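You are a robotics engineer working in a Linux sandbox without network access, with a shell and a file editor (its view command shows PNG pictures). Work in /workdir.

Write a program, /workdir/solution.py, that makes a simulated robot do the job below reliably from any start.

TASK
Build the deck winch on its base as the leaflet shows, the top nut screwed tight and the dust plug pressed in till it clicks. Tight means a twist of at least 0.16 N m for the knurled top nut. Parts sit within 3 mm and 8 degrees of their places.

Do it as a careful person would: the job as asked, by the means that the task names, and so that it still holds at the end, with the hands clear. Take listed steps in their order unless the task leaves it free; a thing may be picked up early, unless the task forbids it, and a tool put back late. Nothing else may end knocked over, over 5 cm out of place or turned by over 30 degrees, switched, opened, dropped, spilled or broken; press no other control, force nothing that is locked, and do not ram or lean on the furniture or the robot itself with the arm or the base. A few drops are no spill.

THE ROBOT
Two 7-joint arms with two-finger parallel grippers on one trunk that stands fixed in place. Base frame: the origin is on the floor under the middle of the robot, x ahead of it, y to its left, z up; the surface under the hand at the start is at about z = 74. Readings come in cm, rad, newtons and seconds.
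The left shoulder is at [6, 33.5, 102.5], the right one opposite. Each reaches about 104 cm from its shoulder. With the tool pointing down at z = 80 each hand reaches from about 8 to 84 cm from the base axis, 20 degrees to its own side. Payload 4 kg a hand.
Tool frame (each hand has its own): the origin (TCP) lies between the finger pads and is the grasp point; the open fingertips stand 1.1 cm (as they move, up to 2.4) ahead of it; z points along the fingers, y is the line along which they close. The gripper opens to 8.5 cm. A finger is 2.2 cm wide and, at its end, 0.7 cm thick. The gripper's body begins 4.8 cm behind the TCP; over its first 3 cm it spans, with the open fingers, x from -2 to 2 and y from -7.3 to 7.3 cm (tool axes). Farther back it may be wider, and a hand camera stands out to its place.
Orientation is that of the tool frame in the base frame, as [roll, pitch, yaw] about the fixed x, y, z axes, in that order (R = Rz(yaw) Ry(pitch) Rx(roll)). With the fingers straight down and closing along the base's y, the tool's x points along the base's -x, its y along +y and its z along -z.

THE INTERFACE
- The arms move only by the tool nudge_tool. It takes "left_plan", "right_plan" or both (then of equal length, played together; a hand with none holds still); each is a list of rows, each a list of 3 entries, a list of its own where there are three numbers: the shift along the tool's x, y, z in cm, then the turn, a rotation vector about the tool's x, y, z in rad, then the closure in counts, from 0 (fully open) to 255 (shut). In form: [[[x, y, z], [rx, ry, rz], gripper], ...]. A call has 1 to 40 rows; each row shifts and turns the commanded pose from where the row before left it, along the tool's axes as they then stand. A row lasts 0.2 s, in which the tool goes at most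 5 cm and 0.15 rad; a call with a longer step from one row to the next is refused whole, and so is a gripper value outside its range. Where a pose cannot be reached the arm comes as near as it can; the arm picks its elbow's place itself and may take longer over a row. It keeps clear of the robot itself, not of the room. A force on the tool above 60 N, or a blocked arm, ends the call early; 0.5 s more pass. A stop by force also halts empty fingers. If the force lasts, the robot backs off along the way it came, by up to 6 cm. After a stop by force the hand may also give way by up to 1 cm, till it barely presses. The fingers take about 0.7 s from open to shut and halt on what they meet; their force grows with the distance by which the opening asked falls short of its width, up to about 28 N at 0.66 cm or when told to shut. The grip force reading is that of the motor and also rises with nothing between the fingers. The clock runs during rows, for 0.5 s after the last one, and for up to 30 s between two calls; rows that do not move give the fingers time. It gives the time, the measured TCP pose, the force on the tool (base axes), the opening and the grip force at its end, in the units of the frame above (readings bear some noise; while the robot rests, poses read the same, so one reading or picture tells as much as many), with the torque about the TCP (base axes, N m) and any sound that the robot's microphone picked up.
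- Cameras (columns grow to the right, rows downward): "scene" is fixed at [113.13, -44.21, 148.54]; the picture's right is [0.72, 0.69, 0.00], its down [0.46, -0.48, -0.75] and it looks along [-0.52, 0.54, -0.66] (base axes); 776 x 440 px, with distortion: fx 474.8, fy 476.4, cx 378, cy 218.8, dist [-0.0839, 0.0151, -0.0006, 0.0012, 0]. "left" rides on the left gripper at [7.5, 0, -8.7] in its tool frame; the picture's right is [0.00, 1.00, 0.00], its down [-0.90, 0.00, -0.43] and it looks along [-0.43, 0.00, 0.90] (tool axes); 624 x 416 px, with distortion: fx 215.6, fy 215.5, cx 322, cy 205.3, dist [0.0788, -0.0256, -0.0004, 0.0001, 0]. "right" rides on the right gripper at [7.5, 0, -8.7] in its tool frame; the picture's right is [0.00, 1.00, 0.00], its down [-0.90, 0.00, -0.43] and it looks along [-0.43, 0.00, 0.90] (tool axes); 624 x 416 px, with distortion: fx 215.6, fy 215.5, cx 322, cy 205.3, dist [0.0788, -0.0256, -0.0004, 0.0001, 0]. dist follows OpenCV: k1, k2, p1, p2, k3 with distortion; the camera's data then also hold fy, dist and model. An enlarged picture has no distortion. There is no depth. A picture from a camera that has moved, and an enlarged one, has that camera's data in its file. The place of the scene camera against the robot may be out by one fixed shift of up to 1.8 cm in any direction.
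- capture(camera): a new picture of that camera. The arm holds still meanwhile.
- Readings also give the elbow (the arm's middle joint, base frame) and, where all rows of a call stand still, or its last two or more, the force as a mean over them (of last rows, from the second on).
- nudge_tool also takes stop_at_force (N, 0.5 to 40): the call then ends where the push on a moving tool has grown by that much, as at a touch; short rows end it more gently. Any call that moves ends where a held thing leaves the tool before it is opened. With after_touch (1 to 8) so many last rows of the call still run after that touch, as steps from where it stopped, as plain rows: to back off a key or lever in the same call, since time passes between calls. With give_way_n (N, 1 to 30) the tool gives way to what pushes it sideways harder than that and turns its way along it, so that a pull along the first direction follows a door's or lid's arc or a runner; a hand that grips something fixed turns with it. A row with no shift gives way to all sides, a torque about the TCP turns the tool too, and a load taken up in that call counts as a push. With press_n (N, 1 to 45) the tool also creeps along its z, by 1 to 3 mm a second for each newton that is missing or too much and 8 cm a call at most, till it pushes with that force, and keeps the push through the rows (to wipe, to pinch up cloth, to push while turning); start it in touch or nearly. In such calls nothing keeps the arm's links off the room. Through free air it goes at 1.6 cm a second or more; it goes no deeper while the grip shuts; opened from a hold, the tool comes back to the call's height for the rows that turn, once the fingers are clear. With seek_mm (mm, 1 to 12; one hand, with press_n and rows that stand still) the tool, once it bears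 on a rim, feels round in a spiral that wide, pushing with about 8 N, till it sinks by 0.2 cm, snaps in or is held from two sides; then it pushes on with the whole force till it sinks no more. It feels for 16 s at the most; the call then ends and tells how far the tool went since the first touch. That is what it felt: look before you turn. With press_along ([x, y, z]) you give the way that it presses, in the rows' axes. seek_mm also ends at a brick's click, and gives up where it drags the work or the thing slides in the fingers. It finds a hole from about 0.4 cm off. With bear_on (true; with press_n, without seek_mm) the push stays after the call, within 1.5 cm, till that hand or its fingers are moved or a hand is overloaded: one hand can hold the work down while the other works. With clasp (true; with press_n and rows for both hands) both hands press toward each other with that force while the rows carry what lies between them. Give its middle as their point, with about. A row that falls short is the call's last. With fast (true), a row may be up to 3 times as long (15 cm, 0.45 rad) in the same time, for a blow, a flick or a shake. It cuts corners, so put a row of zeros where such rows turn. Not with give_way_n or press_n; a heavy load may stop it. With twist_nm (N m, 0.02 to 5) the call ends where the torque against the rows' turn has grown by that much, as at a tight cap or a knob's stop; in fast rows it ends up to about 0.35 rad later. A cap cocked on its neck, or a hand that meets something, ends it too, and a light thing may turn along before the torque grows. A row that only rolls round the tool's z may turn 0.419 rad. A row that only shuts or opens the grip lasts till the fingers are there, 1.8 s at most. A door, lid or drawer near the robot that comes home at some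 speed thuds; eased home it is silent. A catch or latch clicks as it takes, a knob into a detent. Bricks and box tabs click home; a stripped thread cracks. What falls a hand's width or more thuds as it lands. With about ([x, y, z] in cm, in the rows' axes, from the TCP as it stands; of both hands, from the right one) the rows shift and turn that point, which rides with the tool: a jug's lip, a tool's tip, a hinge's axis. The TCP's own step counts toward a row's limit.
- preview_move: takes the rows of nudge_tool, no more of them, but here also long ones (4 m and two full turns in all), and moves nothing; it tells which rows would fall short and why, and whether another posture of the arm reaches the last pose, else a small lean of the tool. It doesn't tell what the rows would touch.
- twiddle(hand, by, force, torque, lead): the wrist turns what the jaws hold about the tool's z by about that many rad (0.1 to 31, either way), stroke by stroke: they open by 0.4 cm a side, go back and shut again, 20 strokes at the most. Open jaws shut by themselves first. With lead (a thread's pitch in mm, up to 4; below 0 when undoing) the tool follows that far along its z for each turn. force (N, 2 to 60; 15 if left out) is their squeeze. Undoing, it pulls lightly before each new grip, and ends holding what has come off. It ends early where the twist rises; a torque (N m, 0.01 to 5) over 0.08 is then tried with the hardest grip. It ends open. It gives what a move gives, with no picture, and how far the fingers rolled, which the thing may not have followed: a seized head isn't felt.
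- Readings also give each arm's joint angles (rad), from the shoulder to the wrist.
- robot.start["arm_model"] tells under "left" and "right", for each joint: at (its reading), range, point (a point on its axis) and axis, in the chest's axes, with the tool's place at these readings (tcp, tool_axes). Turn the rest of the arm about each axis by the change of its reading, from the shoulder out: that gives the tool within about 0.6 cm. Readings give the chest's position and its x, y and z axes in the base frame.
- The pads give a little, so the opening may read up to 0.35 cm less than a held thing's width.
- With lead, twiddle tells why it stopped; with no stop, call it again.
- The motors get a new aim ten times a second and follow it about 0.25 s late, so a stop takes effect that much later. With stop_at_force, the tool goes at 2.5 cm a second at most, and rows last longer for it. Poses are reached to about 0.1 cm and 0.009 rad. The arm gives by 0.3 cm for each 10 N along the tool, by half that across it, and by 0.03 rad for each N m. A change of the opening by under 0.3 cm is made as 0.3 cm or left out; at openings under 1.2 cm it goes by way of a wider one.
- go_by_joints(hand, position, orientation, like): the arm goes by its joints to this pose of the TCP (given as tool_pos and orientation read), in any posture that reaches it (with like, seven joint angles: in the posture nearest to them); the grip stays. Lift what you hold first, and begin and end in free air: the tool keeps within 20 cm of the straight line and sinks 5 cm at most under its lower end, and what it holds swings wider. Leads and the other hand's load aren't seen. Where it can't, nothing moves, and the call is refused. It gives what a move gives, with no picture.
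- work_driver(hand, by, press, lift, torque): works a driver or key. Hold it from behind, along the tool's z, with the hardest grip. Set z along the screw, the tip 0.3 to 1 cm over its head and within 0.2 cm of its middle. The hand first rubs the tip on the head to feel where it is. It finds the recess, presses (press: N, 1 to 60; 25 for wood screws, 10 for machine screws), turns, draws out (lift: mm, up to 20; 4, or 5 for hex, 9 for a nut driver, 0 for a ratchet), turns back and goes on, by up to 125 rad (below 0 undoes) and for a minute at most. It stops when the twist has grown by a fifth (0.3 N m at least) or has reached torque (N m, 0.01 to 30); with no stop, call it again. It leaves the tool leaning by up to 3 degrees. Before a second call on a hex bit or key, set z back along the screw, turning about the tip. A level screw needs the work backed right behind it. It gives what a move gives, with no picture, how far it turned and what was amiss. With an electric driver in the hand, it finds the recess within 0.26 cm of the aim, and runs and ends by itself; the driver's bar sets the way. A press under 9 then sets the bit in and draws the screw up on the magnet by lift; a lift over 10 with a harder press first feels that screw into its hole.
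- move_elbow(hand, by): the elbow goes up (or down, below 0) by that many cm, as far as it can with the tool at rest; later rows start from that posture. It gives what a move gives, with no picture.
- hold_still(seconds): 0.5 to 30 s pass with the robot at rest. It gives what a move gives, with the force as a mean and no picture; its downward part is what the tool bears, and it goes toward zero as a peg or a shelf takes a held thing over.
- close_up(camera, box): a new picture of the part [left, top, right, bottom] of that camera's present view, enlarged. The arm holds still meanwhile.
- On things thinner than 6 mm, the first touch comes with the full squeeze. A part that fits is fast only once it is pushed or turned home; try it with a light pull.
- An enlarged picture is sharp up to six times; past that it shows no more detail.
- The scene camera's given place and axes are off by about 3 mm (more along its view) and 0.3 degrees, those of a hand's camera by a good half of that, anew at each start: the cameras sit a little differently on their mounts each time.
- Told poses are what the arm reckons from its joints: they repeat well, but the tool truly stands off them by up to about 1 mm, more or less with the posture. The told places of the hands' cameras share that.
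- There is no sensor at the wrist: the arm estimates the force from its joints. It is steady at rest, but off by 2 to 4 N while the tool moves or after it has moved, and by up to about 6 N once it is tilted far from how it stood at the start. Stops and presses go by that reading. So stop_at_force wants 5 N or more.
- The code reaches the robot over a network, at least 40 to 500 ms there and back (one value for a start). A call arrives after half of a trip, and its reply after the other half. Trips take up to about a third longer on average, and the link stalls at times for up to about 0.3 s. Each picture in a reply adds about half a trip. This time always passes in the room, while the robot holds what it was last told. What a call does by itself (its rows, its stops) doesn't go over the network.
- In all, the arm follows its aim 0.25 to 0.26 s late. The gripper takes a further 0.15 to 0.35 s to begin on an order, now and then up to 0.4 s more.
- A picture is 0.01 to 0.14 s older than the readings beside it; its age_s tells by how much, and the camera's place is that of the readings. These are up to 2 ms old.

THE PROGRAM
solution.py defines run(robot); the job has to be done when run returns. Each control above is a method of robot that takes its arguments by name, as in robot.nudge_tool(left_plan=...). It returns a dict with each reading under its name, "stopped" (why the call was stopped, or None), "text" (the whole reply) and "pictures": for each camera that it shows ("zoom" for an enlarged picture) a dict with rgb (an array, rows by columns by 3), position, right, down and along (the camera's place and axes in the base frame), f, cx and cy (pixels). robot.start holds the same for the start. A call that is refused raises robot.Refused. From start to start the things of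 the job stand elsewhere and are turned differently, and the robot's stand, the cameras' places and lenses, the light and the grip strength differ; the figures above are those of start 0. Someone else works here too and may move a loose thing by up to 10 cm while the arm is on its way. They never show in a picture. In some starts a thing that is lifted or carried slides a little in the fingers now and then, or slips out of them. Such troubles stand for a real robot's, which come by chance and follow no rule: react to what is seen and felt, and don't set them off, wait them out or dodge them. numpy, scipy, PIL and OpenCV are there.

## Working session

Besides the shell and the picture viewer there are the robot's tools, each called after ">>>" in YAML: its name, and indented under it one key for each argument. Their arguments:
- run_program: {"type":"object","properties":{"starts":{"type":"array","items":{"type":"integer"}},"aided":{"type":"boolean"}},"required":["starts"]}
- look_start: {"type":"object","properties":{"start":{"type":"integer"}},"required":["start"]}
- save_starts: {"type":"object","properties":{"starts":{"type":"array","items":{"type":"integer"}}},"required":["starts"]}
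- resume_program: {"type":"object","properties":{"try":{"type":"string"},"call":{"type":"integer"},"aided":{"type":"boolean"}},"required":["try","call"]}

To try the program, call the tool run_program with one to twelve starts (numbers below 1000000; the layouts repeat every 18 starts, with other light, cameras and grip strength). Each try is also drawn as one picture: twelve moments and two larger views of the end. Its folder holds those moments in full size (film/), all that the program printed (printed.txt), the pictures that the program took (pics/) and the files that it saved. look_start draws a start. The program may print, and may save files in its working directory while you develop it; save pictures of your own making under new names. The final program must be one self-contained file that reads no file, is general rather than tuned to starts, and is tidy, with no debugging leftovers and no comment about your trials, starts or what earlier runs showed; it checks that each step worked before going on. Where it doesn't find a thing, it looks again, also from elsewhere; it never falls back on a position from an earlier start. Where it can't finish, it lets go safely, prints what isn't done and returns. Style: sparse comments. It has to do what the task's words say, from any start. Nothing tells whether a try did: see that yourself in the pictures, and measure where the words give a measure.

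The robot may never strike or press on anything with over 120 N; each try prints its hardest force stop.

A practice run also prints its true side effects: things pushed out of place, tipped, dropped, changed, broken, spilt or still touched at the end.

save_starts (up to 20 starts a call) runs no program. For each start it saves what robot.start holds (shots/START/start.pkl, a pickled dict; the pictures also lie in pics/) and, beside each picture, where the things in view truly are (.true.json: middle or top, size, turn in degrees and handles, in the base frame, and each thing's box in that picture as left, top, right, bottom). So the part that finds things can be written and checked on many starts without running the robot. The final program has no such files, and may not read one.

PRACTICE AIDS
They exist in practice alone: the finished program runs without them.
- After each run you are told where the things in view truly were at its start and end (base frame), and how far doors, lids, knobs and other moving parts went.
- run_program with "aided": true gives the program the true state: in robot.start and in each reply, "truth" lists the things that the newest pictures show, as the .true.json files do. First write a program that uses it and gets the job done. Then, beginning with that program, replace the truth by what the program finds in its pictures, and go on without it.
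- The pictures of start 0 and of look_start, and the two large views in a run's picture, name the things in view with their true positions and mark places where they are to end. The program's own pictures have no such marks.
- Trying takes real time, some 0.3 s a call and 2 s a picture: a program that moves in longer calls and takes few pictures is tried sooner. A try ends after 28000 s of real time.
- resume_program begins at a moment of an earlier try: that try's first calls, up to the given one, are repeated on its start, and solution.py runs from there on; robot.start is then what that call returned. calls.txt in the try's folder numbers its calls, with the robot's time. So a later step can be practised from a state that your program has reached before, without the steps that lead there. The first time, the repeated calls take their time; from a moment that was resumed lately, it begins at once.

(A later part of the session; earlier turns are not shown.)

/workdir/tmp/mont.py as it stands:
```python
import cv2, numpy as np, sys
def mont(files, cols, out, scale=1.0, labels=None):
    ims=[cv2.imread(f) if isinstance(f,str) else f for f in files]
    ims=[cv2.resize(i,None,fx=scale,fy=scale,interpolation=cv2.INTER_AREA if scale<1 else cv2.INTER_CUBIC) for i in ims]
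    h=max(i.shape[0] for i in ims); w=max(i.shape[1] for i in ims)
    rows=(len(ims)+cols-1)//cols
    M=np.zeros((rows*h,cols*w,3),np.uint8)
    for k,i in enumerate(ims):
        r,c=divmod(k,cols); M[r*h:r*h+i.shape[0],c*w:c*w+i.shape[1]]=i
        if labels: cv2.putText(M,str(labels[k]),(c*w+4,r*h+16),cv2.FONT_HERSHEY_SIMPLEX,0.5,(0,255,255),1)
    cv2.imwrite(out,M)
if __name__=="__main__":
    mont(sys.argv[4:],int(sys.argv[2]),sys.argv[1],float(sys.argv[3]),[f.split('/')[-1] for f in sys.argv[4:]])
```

View /workdir/tmp/a.png

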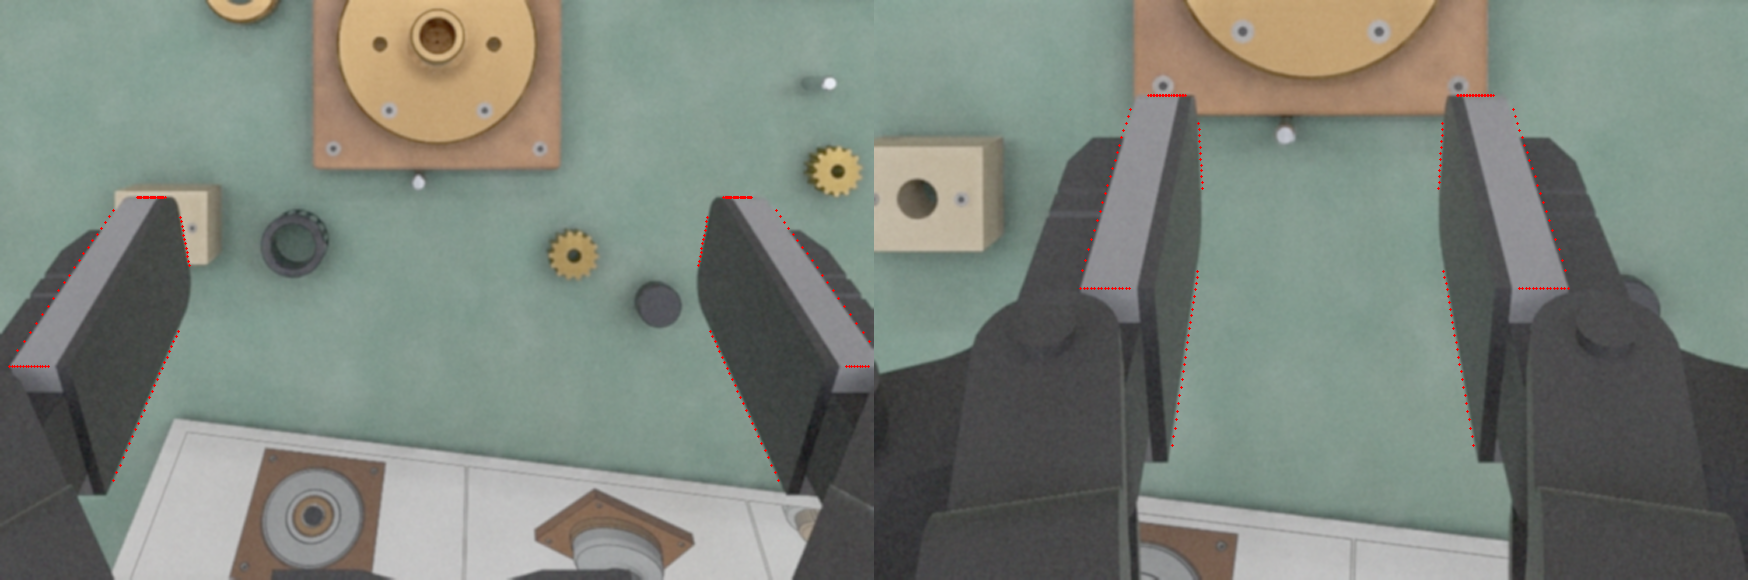

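```bash
cd /workdir && ls -la . dev tmp runs
```

```text
.:
total 40
drwxr-xr-x  8 agent agent 4096 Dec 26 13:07 .
drwxr-xr-x 22 root  root  4096 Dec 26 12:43 ..
drwxr-xr-x  2 agent agent 4096 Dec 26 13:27 dev
drwxr-xr-x  2 agent agent 4096 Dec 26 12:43 pics
drwxr-xr-x 11 agent agent 4096 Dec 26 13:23 runs
drwxr-xr-x 20 agent agent 4096 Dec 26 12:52 shots
-rw-r--r--  1 agent agent 3637 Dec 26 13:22 solution.py
drwxr-xr-x  3 agent agent 4096 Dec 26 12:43 start0
drwxr-xr-x  2 agent agent 4096 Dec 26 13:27 tmp

dev:
total 44
drwxr-xr-x 2 agent agent 4096 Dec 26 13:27 .
drwxr-xr-x 8 agent agent 4096 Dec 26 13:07 ..
-rw-r--r-- 1 agent agent 1042 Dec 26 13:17 collect.py
-rw-r--r-- 1 agent agent 2912 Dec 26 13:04 meas.py
-rw-r--r-- 1 agent agent 1406 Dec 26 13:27 off.py
-rw-r--r-- 1 agent agent 9054 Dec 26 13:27 p1_shapes.py
-rw-r--r-- 1 agent agent 7789 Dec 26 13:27 p2_vision.py
-rw-r--r-- 1 agent agent 3211 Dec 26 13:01 x_base.py

runs:
total 44
drwxr-xr-x 11 agent agent 4096 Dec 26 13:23 .
drwxr-xr-x  8 agent agent 4096 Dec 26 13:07 ..
drwxr-xr-x  4 agent agent 4096 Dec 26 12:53 002_start0
drwxr-xr-x  4 agent agent 4096 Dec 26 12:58 003_start0
drwxr-xr-x  4 agent agent 4096 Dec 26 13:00 004_start0
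drwxr-xr-x  4 agent agent 4096 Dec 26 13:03 005_start0
drwxr-xr-x  4 agent agent 4096 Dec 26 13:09 006_start0
drwxr-xr-x  4 agent agent 4096 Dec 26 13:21 007_start0
drwxr-xr-x  4 agent agent 4096 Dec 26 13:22 007_start1
drwxr-xr-x  4 agent agent 4096 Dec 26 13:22 007_start2
drwxr-xr-x  4 agent agent 4096 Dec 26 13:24 008_start0

tmp:
total 12012
drwxr-xr-x 2 agent agent    4096 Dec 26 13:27 .
drwxr-xr-x 8 agent agent    4096 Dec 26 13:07 ..
-rw-r--r-- 1 agent agent  991389 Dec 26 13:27 a.png
-rw-r--r-- 1 agent agent 2049368 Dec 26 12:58 b.png
-rw-r--r-- 1 agent agent    1822 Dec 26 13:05 ba.py
-rw-r--r-- 1 agent agent     949 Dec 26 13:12 hand.py
-rw-r--r-- 1 agent agent    1629 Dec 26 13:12 ik.py
-rw-r--r-- 1 agent agent 3008728 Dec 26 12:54 m0.png
-rw-r--r-- 1 agent agent 3061151 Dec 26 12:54 m1.png
-rw-r--r-- 1 agent agent 3130747 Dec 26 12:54 m2.png
-rw-r--r-- 1 agent agent     781 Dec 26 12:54 mont.py
-rw-r--r-- 1 agent agent    1045 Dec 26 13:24 noise.py
-rw-r--r-- 1 agent agent    1093 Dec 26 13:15 pad.py
-rw-r--r-- 1 agent agent     240 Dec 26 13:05 q0.npy
-rw-r--r-- 1 agent agent    2936 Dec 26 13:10 rad.py
-rw-r--r-- 1 agent agent     572 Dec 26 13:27 t1.py
```

```bash
cd /workdir && cat dev/p1_shapes.py dev/p2_vision.py dev/off.py dev/x_base.py dev/collect.py
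```

```text
"""Builds the deck winch as its leaflet shows. Lengths in cm, angles in rad."""
import itertools
import math

import cv2
import numpy as np

EX, EY, EZ = np.eye(3)
ZERO = np.zeros(3)
DOWN = np.diag([-1.0, 1.0, -1.0])
DEG = math.pi / 180
SIDE = {"left": 1, "right": -1}


class Trouble(Exception):
    """A step went wrong in a way that another attempt may mend."""


class GiveUp(Exception):
    """The job cannot be finished."""


def norm(v):
    return float(np.linalg.norm(v))


def rot(vector):
    return cv2.Rodrigues(np.asarray(vector, float))[0]


def rotvec(R):
    v = np.array([R[2, 1] - R[1, 2], R[0, 2] - R[2, 0], R[1, 0] - R[0, 1]]) / 2
    return v * math.atan2(norm(v), (np.trace(R) - 1) / 2) / max(norm(v), 1e-12)


def attitude(yaw, tilt):
    """Tool axes with the jaws' line level; a positive tilt lifts the camera's side."""
    return rot(EZ * yaw) @ DOWN @ rot(EY * tilt)


def wrap(angle):
    return (angle + math.pi) % (2 * math.pi) - math.pi


class Frame:
    def __init__(self, o, R=np.eye(3)):
        self.o, self.R = np.array(o, float), R

    def __call__(self, points):
        return np.asarray(points, float) @ self.R.T + self.o

    def __matmul__(self, other):
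        return Frame(self(other.o), self.R @ other.R)

    def inverse(self):
        return Frame(-self.R.T @ self.o, self.R.T)

    def moved(self, shift, turn=ZERO):
        return Frame(self.o + shift, rot(turn) @ self.R)


def circle(x, y, z, r, gap=0.09):
    """Points on a level circle, and the tangents there."""
    a = np.linspace(0, 2 * math.pi, int(np.clip(2 * math.pi * r / gap, 24, 90)), endpoint=False)
    return (np.c_[x + r * np.cos(a), y + r * np.sin(a), z + 0 * a], np.c_[-np.sin(a), np.cos(a), 0 * a])


def line(a, b, n):
    a, b = np.array(a, float), np.array(b, float)
    return a + np.linspace(0.06, 0.94, n)[:, None] * (b - a), np.tile((b - a) / norm(b - a), (n, 1))


def joined(edges):
    return np.concatenate([e[0] for e in edges]), np.concatenate([e[1] for e in edges])


class Turned:
    """A turned shape: its outline as (radius, height) and the rims that show as edges."""
    RES = 0.02

    def __init__(self, outline, rims, extra=()):
        self.outline = np.array(outline, float)
        self.radius, self.height = self.outline.max(0)
        self.rims = joined([circle(0, 0, z, r) for r, z in rims] + list(extra))
        body = np.zeros((int(self.height / self.RES) + 8, int(self.radius / self.RES) + 8), np.uint8)
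        both = np.where(self.outline[:, :1] == 0, self.outline - [1, 0], self.outline)
        cv2.fillPoly(body, [np.round(both / self.RES + [0, 3]).astype(np.int32)], 1)
        self.body = cv2.erode(body, np.ones((5, 5), np.uint8))

    def hides(self, points, eye):
        rays = eye - points
        rays /= np.linalg.norm(rays, axis=1, keepdims=True)
        steps = np.linspace(0.25, 1, 60) ** 3 * math.hypot(2 * self.radius, self.height)
        q = points[:, None] + rays[:, None] * steps[:, None]
        i = np.clip(q[..., 2] / self.RES + 3.5, 0, self.body.shape[0] - 1).astype(int)
        j = np.minimum(np.hypot(q[..., 0], q[..., 1]) / self.RES + 0.5, self.body.shape[1] - 1).astype(int)
        return self.body[i, j].any(1)

    def edges(self, eye):
        edges, far = [self.rims], math.hypot(eye[0], eye[1])
        for (r, z0), (r1, z1) in zip(self.outline, self.outline[1:]):
            if r == r1 and z1 - z0 > 0.6 and 0 < r < far:
                for s in (-1, 1):
                    a = math.atan2(eye[1], eye[0]) + s * math.acos(r / far)
                    x, y = r * math.cos(a), r * math.sin(a)
                    edges.append(line((x, y, z0), (x, y, z1), int(min(z1 - z0, 3) * 7 * far / norm(eye)) + 2))
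        points, tangents = joined(edges)
        seen = ~self.hides(points, eye)
        return points[seen], tangents[seen]


class Wires:
    def __init__(self, edges):
        self.all = joined(edges)

    def edges(self, eye):
        return self.all


class Part(Turned):
    """spot: (height, inner, outer radius) of a face in the part's colour; grip: (width, lowest pad height)."""

    def __init__(self, name, outline, rims, colour, spot, grip, two_way=False):
        super().__init__(outline, rims)
        self.name, self.colour, self.spot, self.two_way = name, colour, spot, two_way
        self.width, self.grip_height = grip


def ring(bore, radius, height):
    return [(bore, 0), (radius, 0), (radius, height), (bore, height)]


PIN = Part("gear pin", [(0, 0), (0.3, 0), (0.4, 0.1), (0.4, 2.4), (0.3, 2.5), (0, 2.5)],
           [(0.3, 2.5), (0.4, 2.4), (0.4, 0.1), (0.3, 0)], "bare", (2.5, 0, 0.33), (0.8, 1.3), True)
GEAR = Part("gear", ring(0.43, 1.16, 1.2), [(0.43, 1.2), (0.43, 1.2), (1.16, 1.2), (1.4, 1.2), (0.43, 0)],
            "brass", (1.2, 0.5, 1.2), (2.8, 0.2), True)
WASHER = Part("thrust washer", ring(1.25, 2.2, 0.4), [(1.25, 0.4), (2.2, 0.4), (1.25, 0), (2.2, 0)],
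              "red", (0.4, 1.3, 2.15), (4.4, 0.06), True)
BEARING = Part("roller bearing",
               [(1.37, 0), (1.68, 0), (1.8, 0.12), (1.8, 1.68), (1.68, 1.8), (1.37, 1.8), (1.25, 1.68), (1.25, 0.12)],
               [(1.25, 1.68), (1.37, 1.8), (1.68, 1.8), (1.8, 1.68), (1.8, 0.12), (1.25, 0.12), (1.37, 0), (1.68, 0)],
               "black", (1.8, 1.3, 1.75), (3.6, 0.3), True)
SPACER = Part("bearing spacer", ring(1.25, 1.75, 1.2), [(1.25, 1.2), (1.75, 1.2), (1.25, 0), (1.75, 0)],
              "white", (1.2, 1.3, 1.7), (3.5, 0.2), True)
SHAFT = Part("drive shaft", [(0, 0), (0.7, 0), (0.7, 4.7), (1.1, 4.7), (1.1, 6.4), (0.6, 6.4), (0.6, 5.4), (0, 5.4)],
             [(1.06, 6.4), (0.62, 6.4), (1.1, 4.7), (0.7, 0)], "bare", (6.4, 0.65, 1.05), (2.2, 4.9))
DRUM = Part("drum", [(4.8, 0), (5.3, 0), (5.3, 1.5), (5.0, 2.1), (2.5, 3.5), (2.5, 5.1), (2.9, 5.6), (2.9, 6.87),
                     (2.82, 6.95), (1.87, 6.95), (1.87, 2), (4.8, 1.5)],
            [(1.87, 6.95), (2.82, 6.95), (2.9, 6.87), (5.0, 2.1)], "bare", (2.1, 3.4, 4.8), (5.8, 5.2))
NUT = Part("top nut", [(1.225, 0), (2.0, 0), (2.25, 0.2), (2.25, 1.2), (2.0, 1.4), (1.225, 1.4)],
           [(1.225, 1.4), (2.0, 1.4), (2.25, 1.2), (1.225, 0), (2.25, 0.2)], "brass", (1.4, 1.3, 2.0), (4.5, 0.25), True)
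PLUG = Part("dust plug", [(0, 0), (0.55, 0), (0.55, 0.8), (1.25, 0.8), (1.25, 1.8), (0, 1.8)],
            [(1.25, 1.8), (1.25, 0.8), (0.55, 0)], "black", (1.8, 0, 1.2), (2.5, 0.95))
COUNTS = {PIN: 2, GEAR: 2, WASHER: 1, BEARING: 2, SPACER: 1, SHAFT: 1, DRUM: 1, NUT: 1, PLUG: 1}

PLATE, DISC, COLLAR, POST, PIN_CIRCLE = 1.6, 2.8, 4.3, 11.0, 3.1
SIGNS = list(itertools.product((-1, 1), repeat=2))
BASE = Turned(
    [(0, 0), (5.5, 0), (5.5, DISC - 0.2), (5.3, DISC), (1.6, DISC), (1.6, COLLAR), (1.2, COLLAR), (1.2, POST - 0.12),
     (1.08, POST), (0, POST)], [(5.3, DISC), (1.08, POST), (0.82, POST)],
    [circle(x * a, y * b, z + 0.03, r) for x, y in SIGNS for a, b, z in ((3.6, 2.6, DISC), (5.8, 5.8, PLATE))
     for r in (0.175, 0.38)] + [circle(0, y * PIN_CIRCLE, DISC, 0.43, 0.05) for y in (-1, 1)])

# The leaflet's frame lies mid-way along its foot, with x pointing to the reader.
SHEET_HALF, SHEET_RUN, SHEET_TOP, SHEET_DEPTH = 21.0, 13.6, 26.5, 19.3
SHEET = Wires([line((0, -SHEET_HALF, 0.1), (0, SHEET_HALF, 0.1), 60),
               line((-SHEET_RUN, -SHEET_HALF, SHEET_TOP), (-SHEET_RUN, SHEET_HALF, SHEET_TOP), 20)]
              + [line((0, y, 0.1), (-SHEET_RUN, y, SHEET_TOP), 40) for y in (-SHEET_HALF, SHEET_HALF)])

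OPEN = 8.53


def tip_ahead(width):
    """How far the fingertips stand ahead of the TCP at an opening."""
    return math.sqrt(5.75 ** 2 - (3.7 - (OPEN - width) / 2) ** 2) - 3.3


def hand_boxes(width):
    """The hand as (low, high) corners in the tool frame; the pads come first."""
    h, t = width / 2, tip_ahead(width)
    finger = [(1.1, h, h + 0.7, t - 3.75, t), (0.85, h + 0.7, h + 1.4, t - 3.75, t - 0.7),
              (1.4, h + 0.1, h + 2.0, t - 5.2, t - 3.6), (1.4, h + 1.4, h + 3.2, t - 10, t - 4.1)]
    for k in (0.2, 0.5, 0.8):
        y, z = (h + 0.75) * (1 - k) + 1.32 * k, (t - 4.44) * (1 - k) - 7.75 * k
        finger.append((1.95, y - 0.75, y + 0.9, z - 0.9, z + 0.9))
    boxes = [((-x, min(s * y0, s * y1), z0), (x, max(s * y0, s * y1), z1))
             for x, y0, y1, z0, z1 in finger for s in (-1, 1)]
    boxes += [((-2, -4.4, -9), (2, 4.4, -6.3)), ((-3.8, -4.3, -22), (3.8, 4.3, -8.6)),
              ((-5.3, -1.6, -12.3), (-2.9, 1.6, -8.4)), ((3, -4.6, -16), (7.7, 4.6, -13.3)),
              ((3, -1.3, -12.5), (9.8, 1.3, -8.2))]
    return np.array(boxes, float)


def pad_edges(width):
    h, t, edges = width / 2, tip_ahead(width), []
    for s in (-1, 1):
        edges += [line((-1.1, s * h, t - 0.7), (-1.1, s * h, t - 3.7), 25),
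                  line((-0.55, s * h, t), (0.55, s * h, t), 12),
                  line((0.97, s * (h + 0.1), t - 0.14), (0.97, s * (h + 0.6), t - 0.14), 25),
                  line((1.1, s * (h + 0.7), t - 0.5), (1.1, s * (h + 0.7), t - 3.7), 20),
                  line((1.1, s * (h + 0.2), t - 3.75), (1.1, s * (h + 0.7), t - 3.75), 15)]
    return Wires(edges)


# ---------------------------------------------------------------- pictures

class View:
    """A picture without distortion, with its camera's frame and the hand that it shows."""

    def __init__(self, picture, camera=None, tool=None, width=OPEN):
        axes = np.stack([picture[k] for k in ("right", "down", "along")], 1)
        self.camera = camera or Frame(picture["position"], axes)
        self.tool, self.width = tool, width
        self.K = np.array([[picture["f"], 0, picture["cx"]], [0, picture.get("fy", picture["f"]), picture["cy"]],
                           [0, 0, 1.0]])
        rgb = np.asarray(picture["rgb"], np.float32)[..., :3]
        self.valid = np.ones(rgb.shape[:2], np.float32)
        if picture.get("dist") is not None:
            dist = np.array(picture["dist"], float)
            rgb, self.valid = cv2.undistort(rgb, self.K, dist), cv2.undistort(self.valid, self.K, dist)
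        self.valid = cv2.erode((self.valid > 0.99).astype(np.float32), np.ones((5, 5)), borderValue=0)
        self.rgb = cv2.GaussianBlur(rgb, (0, 0), 0.8)
        root = np.sqrt(self.rgb + 10)
        self.slopes = [cv2.Sobel(root, -1, *d, ksize=3, scale=1 / 8) for d in ((1, 0), (0, 1))]
        self.grain = float(np.median(np.linalg.norm(self.slopes[0], axis=2)[self.valid > 0]))
        self.masks = {}

    def pixels(self, points):
        q = (np.asarray(points) - self.camera.o) @ self.camera.R @ self.K.T
        return q[..., :2] / np.maximum(q[..., 2:], 0.5)

    def scale(self, point):
        """Pixels to the cm at a point."""
        return self.K[0, 0] / max(float((point - self.camera.o) @ self.camera.R[:, 2]), 0.5)

    @staticmethod
    def read(image, uv):
        flat = np.clip(uv, -9, 9999).astype(np.float32).reshape(len(uv), -1, 2)
        return cv2.remap(image, flat, None, cv2.INTER_LINEAR).reshape(uv.shape[:-1] + image.shape[2:])

    def sees(self, points, margin=0.06):
        seen = self.read(self.valid, self.pixels(points)) > 0.99
        if self.tool is not None:
            local = self.tool.inverse()
            start, boxes = local(points)[:, None], hand_boxes(self.width)[:-2]
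            ray = local(self.camera.o) - start + 1e-9
            a, b = (boxes[:, 0] - margin - start) / ray, (boxes[:, 1] + margin - start) / ray
            seen &= ~(np.maximum(np.minimum(a, b).max(2), 0) < np.minimum(np.maximum(a, b).min(2), 1)).any(1)
        return seen

    def mask(self, name):
        """Where the picture has a kind of colour, judged against the green bench top."""
        if not self.masks:
            r, g, b = np.moveaxis(self.rgb + 6, 2, 0)
            green = (g > 1.13 * r) & (g > 0.93 * b) & (self.valid > 0)
            top = np.median(self.rgb[green] + 6, 0) if green.mean() > 0.02 else np.array([100, 138, 124])
            red, blue, light = np.log(r / g * top[1] / top[0]), np.log(b / g * top[1] / top[2]), g / top[1]
            bench = (red < 0.15) & (red > -0.25) & (abs(blue) < 0.16) & (light > 0.3) & (light < 1.6)
            free = self.valid.copy()
            for box in [] if self.tool is None else hand_boxes(self.width)[:-2] + [[-0.25], [0.25]]:
                corners = self.pixels(self.tool(list(itertools.product(*box.T))))
                cv2.fillConvexPoly(free, cv2.convexHull(np.clip(corners, -3e3, 3e3).astype(np.int32)), 0)
            kinds = {"bench": bench, "bare": ~bench & (blue > -0.08), "red": red > 0.95,
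                     "black": (light < 0.62) & (blue > -0.05) & ~bench,
                     "white": ~bench & (light > 0.9) & (blue > -0.02) & (red < 0.6),
                     "brass": (red < 0.95) & ((blue < -0.3) | (blue < -0.12) & (g > 235))}
            self.masks = {k: m.astype(np.float32) * free for k, m in kinds.items()}
            self.masks["free"] = free
        return self.masks[name]

    def profiles(self, points, tangents, reach):
        """Normals of the model's edges, and offsets and strengths of the picture's edges along them."""
        uv = self.pixels(points)
        along = self.pixels(points + 0.01 * tangents) - uv
        along /= np.linalg.norm(along, axis=1, keepdims=True) + 1e-12
        normal = along[:, ::-1] * [1, -1]
        offsets = np.arange(-reach - 1, reach + 2.0)
        at = uv[:, None] + normal[:, None] * offsets[:, None]
        gx, gy = (self.read(s, at) for s in self.slopes)
        across, askew = (np.linalg.norm(gx * d[:, None, :1] + gy * d[:, None, 1:], axis=2) for d in (normal, along))
        a, b, c = across[:, :-2], across[:, 1:-1], across[:, 2:]
        clear = np.maximum(b - 1.5 * askew[:, 1:-1] - self.grain, 0)
        strength = (b > a) * (b >= c) * clear / (clear + 0.06) * (self.read(self.valid, at[:, 1:-1]) > 0.99)
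        return normal, offsets[1:-1] + np.clip((a - c) / (2 * (a - 2 * b + c) - 1e-9), -0.5, 0.5), strength


def shifts(*directions):
    return [(np.array(d, float), ZERO) for d in directions]


FLAT = shifts(EX, EY)
SPIN = [(ZERO, EZ * 0.2)]


def fit(views, shape, frame, moves, reach, stiffness=0.0, margin=0.06):
    """Moves a shape till its edges lie on the pictures' edges; gives its frame and the share of edges met.

    moves are (shift, turn) pairs; the first two are searched within reach, the rest only refined.
    """
    support, total = 0.0, np.zeros(len(moves))
    for coarse in (True, False):
        rows = []
        for view in views:
            points, tangents = shape.edges(frame.inverse()(view.camera.o))
            points, tangents = frame(points), tangents @ frame.R.T
            seen = view.sees(points, margin)
            if seen.sum() < max(12, 0.2 * len(seen)):
                continue
            points, tangents, scale = points[seen], tangents[seen], view.scale(frame.o)
            blur = max(1.2, scale * reach / 14) if coarse else 1.5
            span = int(min(scale * reach * 1.5, 150) + 3 * blur) if coarse else 6
            normal, offset, strength = view.profiles(points, tangents, span)
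            gains = [((view.pixels(points + 0.01 * (v + np.cross(w, points - frame.o))) - view.pixels(points))
                      * normal).sum(1) / 0.01 for v, w in moves]
            rows.append((np.stack(gains, 1), offset, strength, blur, span))
        if not rows:
            return frame, 0.0
        step = np.zeros(len(moves))
        if coarse:
            ticks = np.linspace(-reach, reach, 29)
            grid = np.array(list(itertools.product(ticks, ticks)))
            score = -1e-3 * (grid ** 2).sum(1)
            for gain, _, strength, blur, span in rows:
                gaps = np.arange(2 * span + 1)
                bell = np.exp(-0.5 * ((gaps[:, None] - gaps) / blur) ** 2).astype(np.float32)
                spread = np.minimum(strength @ bell, 1)
                index = np.clip(np.round(gain[:, :2] @ grid.T).astype(int) + span, 0, 2 * span)
                score = score + np.take_along_axis(spread, index, 1).sum(0)
            step[:2] = grid[score.argmax()]
        for share in (1, 1, 0.7, 0.7, 0.4, 0.4, 0.2, 0, 0):
            lhs, rhs, met = np.diag(stiffness + np.full(len(moves), 1.0)), -stiffness * (total + step), []
            for gain, offset, strength, blur, _ in rows:
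                miss = offset - (gain @ step)[:, None]
                weight = strength * np.exp(-0.5 * (miss / (1 + share * (1.3 * blur - 1))) ** 2)
                pick = np.arange(len(gain)), weight.argmax(1)
                lhs += (gain.T * weight[pick]) @ gain
                rhs = rhs + (gain.T * weight[pick]) @ miss[pick]
                met.append(weight[pick])
            step += np.linalg.solve(lhs, rhs)
        total += step
        support = float(np.concatenate(met).mean())
        frame = frame.moved(step @ np.array([m[0] for m in moves]), step @ np.array([m[1] for m in moves]))
    return frame, support
import glob, json, pickle, sys, time
sys.path.insert(0,'/workdir/tmp'); sys.path.insert(0,'/workdir/dev')
for _f in sorted(glob.glob('/workdir/dev/p[0-9]_*.py')): exec(compile(open(_f).read(),_f,'exec'))
from meas import load
from mont import mont
np.set_printoptions(precision=3, suppress=True, linewidth=170)
def euler(o): return rot(EZ*o[2])@rot(EY*o[1])@rot(EX*o[0])
_a=np.array([-.4302,0,.9027]); _a/=norm(_a)
def nominal(h): return Frame([7.507,0,-8.709 if h=='left' else -8.752],np.stack([EY,np.cross(_a,EY),_a],1))
def shots(run):
    log=pickle.load(open(run+'/log.pkl','rb')); files=sorted(glob.glob(run+'/pics/*.png'))[3:]; out=[]; last=None
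    for n,k,r,p in log:
        if 'left_tool_pos' in r: last=r
        if p:
            h=k['camera']; f=files.pop(0)
            out.append(dict(h=h,pic=load(f[:-4]),box=k.get('box'),tool=None if h=='scene' else Frame(last[h+'_tool_pos'],euler(last[h+'_orientation'])),w=last.get(h+'_grip_width'),f=f))
    return out
def overlay(v,shape,frame,margin=0.06,gamma=1,col=(0,0,255),im=None,k=1):
    if im is None: im=cv2.resize(cv2.cvtColor((255*(np.clip(v.rgb,0,255)/255)**gamma).astype(np.uint8),cv2.COLOR_RGB2BGR),None,fx=k,fy=k,interpolation=cv2.INTER_CUBIC)
    P=frame(shape.edges(frame.inverse()(v.camera.o))[0]); P=P[v.sees(P,margin)]
    for u in (v.pixels(P)+.5)*k-.5: cv2.circle(im,(int(round(u[0])),int(round(u[1]))),1,col,-1)
    return im
import math, pickle, time
import numpy as np
from scipy.spatial.transform import Rotation as Rot
np.set_printoptions(precision=3, suppress=True, linewidth=160)
DOWN = np.diag([-1.0, 1.0, -1.0])
def rz(a): return Rot.from_euler("z", a).as_matrix()
def ry(a): return Rot.from_euler("y", a).as_matrix()
def ori(yaw, tilt=0.0):
    return rz(math.radians(yaw)) @ DOWN @ ry(math.radians(tilt))
class Bot:
    def __init__(s, robot):
        s.r = robot; s.last = robot.start; s.grip = {"left": 0, "right": 0}; s.log = []; s.meas = True
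        s.cmd = {h: s.pose(h) for h in ("left", "right")}
    def pose(s, h):
        return np.array(s.last[h + "_tool_pos"], float), Rot.from_euler("xyz", s.last[h + "_orientation"]).as_matrix()
    def call(s, name, **k):
        r = getattr(s.r, name)(**k)
        if "left_tool_pos" in r: s.last = r
        s.log.append((name, k, {a: b for a, b in r.items() if a != "pictures"}, {c: {a: b for a, b in p.items() if a != "rgb"} for c, p in r.get("pictures", {}).items()}))
        return r
    def rows(s, h, p, R, step=4.0, turn=0.13, frm=None):
        p0, R0 = frm or (s.pose(h) if s.meas else s.cmd[h])
        p = np.array(p, float)
        rv = Rot.from_matrix(R0.T @ R).as_rotvec()
        n = max(1, int(math.ceil(max(np.linalg.norm(p - p0) / step, np.linalg.norm(rv) / turn))))
        out = []
        for i in range(n):
            Ri = R0 @ Rot.from_rotvec(rv * i / n).as_matrix()
            out.append([list(map(float, Ri.T @ (p - p0) / n)), list(map(float, rv / n)), s.grip[h]])
        return out
    def go(s, h, p, R, step=4.0, say=True, **k):
        rows = s.rows(h, p, R, step)
        for i in range(0, len(rows), 40):
            r = s.call("nudge_tool", **{h + "_plan": rows[i:i + 40]}, **k)
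            if r["stopped"]: break
        s.cmd[h] = (np.array(p, float), R)
        q, Q = s.pose(h)
        if say: print("go", h, np.array(p), "err", q - p, np.degrees(Rot.from_matrix(Q @ R.T).as_rotvec()), "F", r[h + "_contact_force"], "t", r["clock"], r["stopped"], "J", r[h + "_joint angles"])
        if r["stopped"]: s.cmd[h] = (q, Q)
        return r
    def jaw(s, h, g):
        s.grip[h] = g
        r = s.call("nudge_tool", **{h + "_plan": [[[0, 0, 0], [0, 0, 0], g]]})
        print("jaw", h, g, r[h + "_grip_width"], r[h + "_finger_force"], "t", r["clock"], "F", r[h + "_contact_force"])
        return r
    def cam(s, c):
        return s.call("capture", camera=c)["pictures"][c]
    def zoom(s, c, pt, half, pic=None):
        pic = pic or s.cam(c)
        d = np.array(pt) - pic["position"]; z = d @ pic["along"]
        u, v = d @ pic["right"] / z, d @ pic["down"] / z
        k = pic["dist"]; r2 = u * u + v * v; g = 1 + k[0] * r2 + k[1] * r2 * r2
        U, V = pic["cx"] + pic["f"] * u * g, pic["cy"] + pic["f"] * v * g
        H, W = pic["rgb"].shape[:2]
        hh = half / z * pic["f"]; hw = hh * W / H
        box = [int(max(0, U - hw)), int(max(0, V - hh)), int(min(W, U + hw)), int(min(H, V + hh))]
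        if box[0] >= box[2] - 4 or box[1] >= box[3] - 4: print('out of view'); return None
        return s.call("close_up", camera=c, box=box)["pictures"]["zoom"]
    def save(s):
        pickle.dump(s.log, open("log.pkl", "wb"))
def run(robot):
    b = Bot(robot)
    for h, s in (("left", 1), ("right", -1)):
        p, _ = b.pose(h)
        b.go(h, [p[0], p[1], max(p[2], 106)], ori(0), say=False)
        b.go(h, [45.5, 37 * s, 106], ori(25 * s), say=False)
    for h, s in (("left", 1), ("right", -1)):
        first = True
        for x, y, yaw, tilt in ((45.5, 37, 25, 0), (45.5, 12, 0, 0), (55, 12, 90, 10), (63, 12, 180, 25), (63, 37, 180, 25), (55, 37, 100, 10), (45.5, 37, 25, 0)):
            b.go(h, [x, y * s, 106], ori(yaw * s, tilt), say=False)
            if tilt == 10 or (yaw == 25 and not first): continue
            b.call("hold_still", seconds=0.5)
            b.cam(h)
            b.call("close_up", camera=h, box=[187, 50, 457, 230])
            if yaw == 180 and y == 12:
                b.call("close_up", camera=h, box=[192, 190, 452, 340])
                b.jaw(h, 165); b.call("hold_still", seconds=0.5)
                b.call("close_up", camera=h, box=[232, 205, 412, 325])
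                b.jaw(h, 0)
            first = False
    b.save()
```

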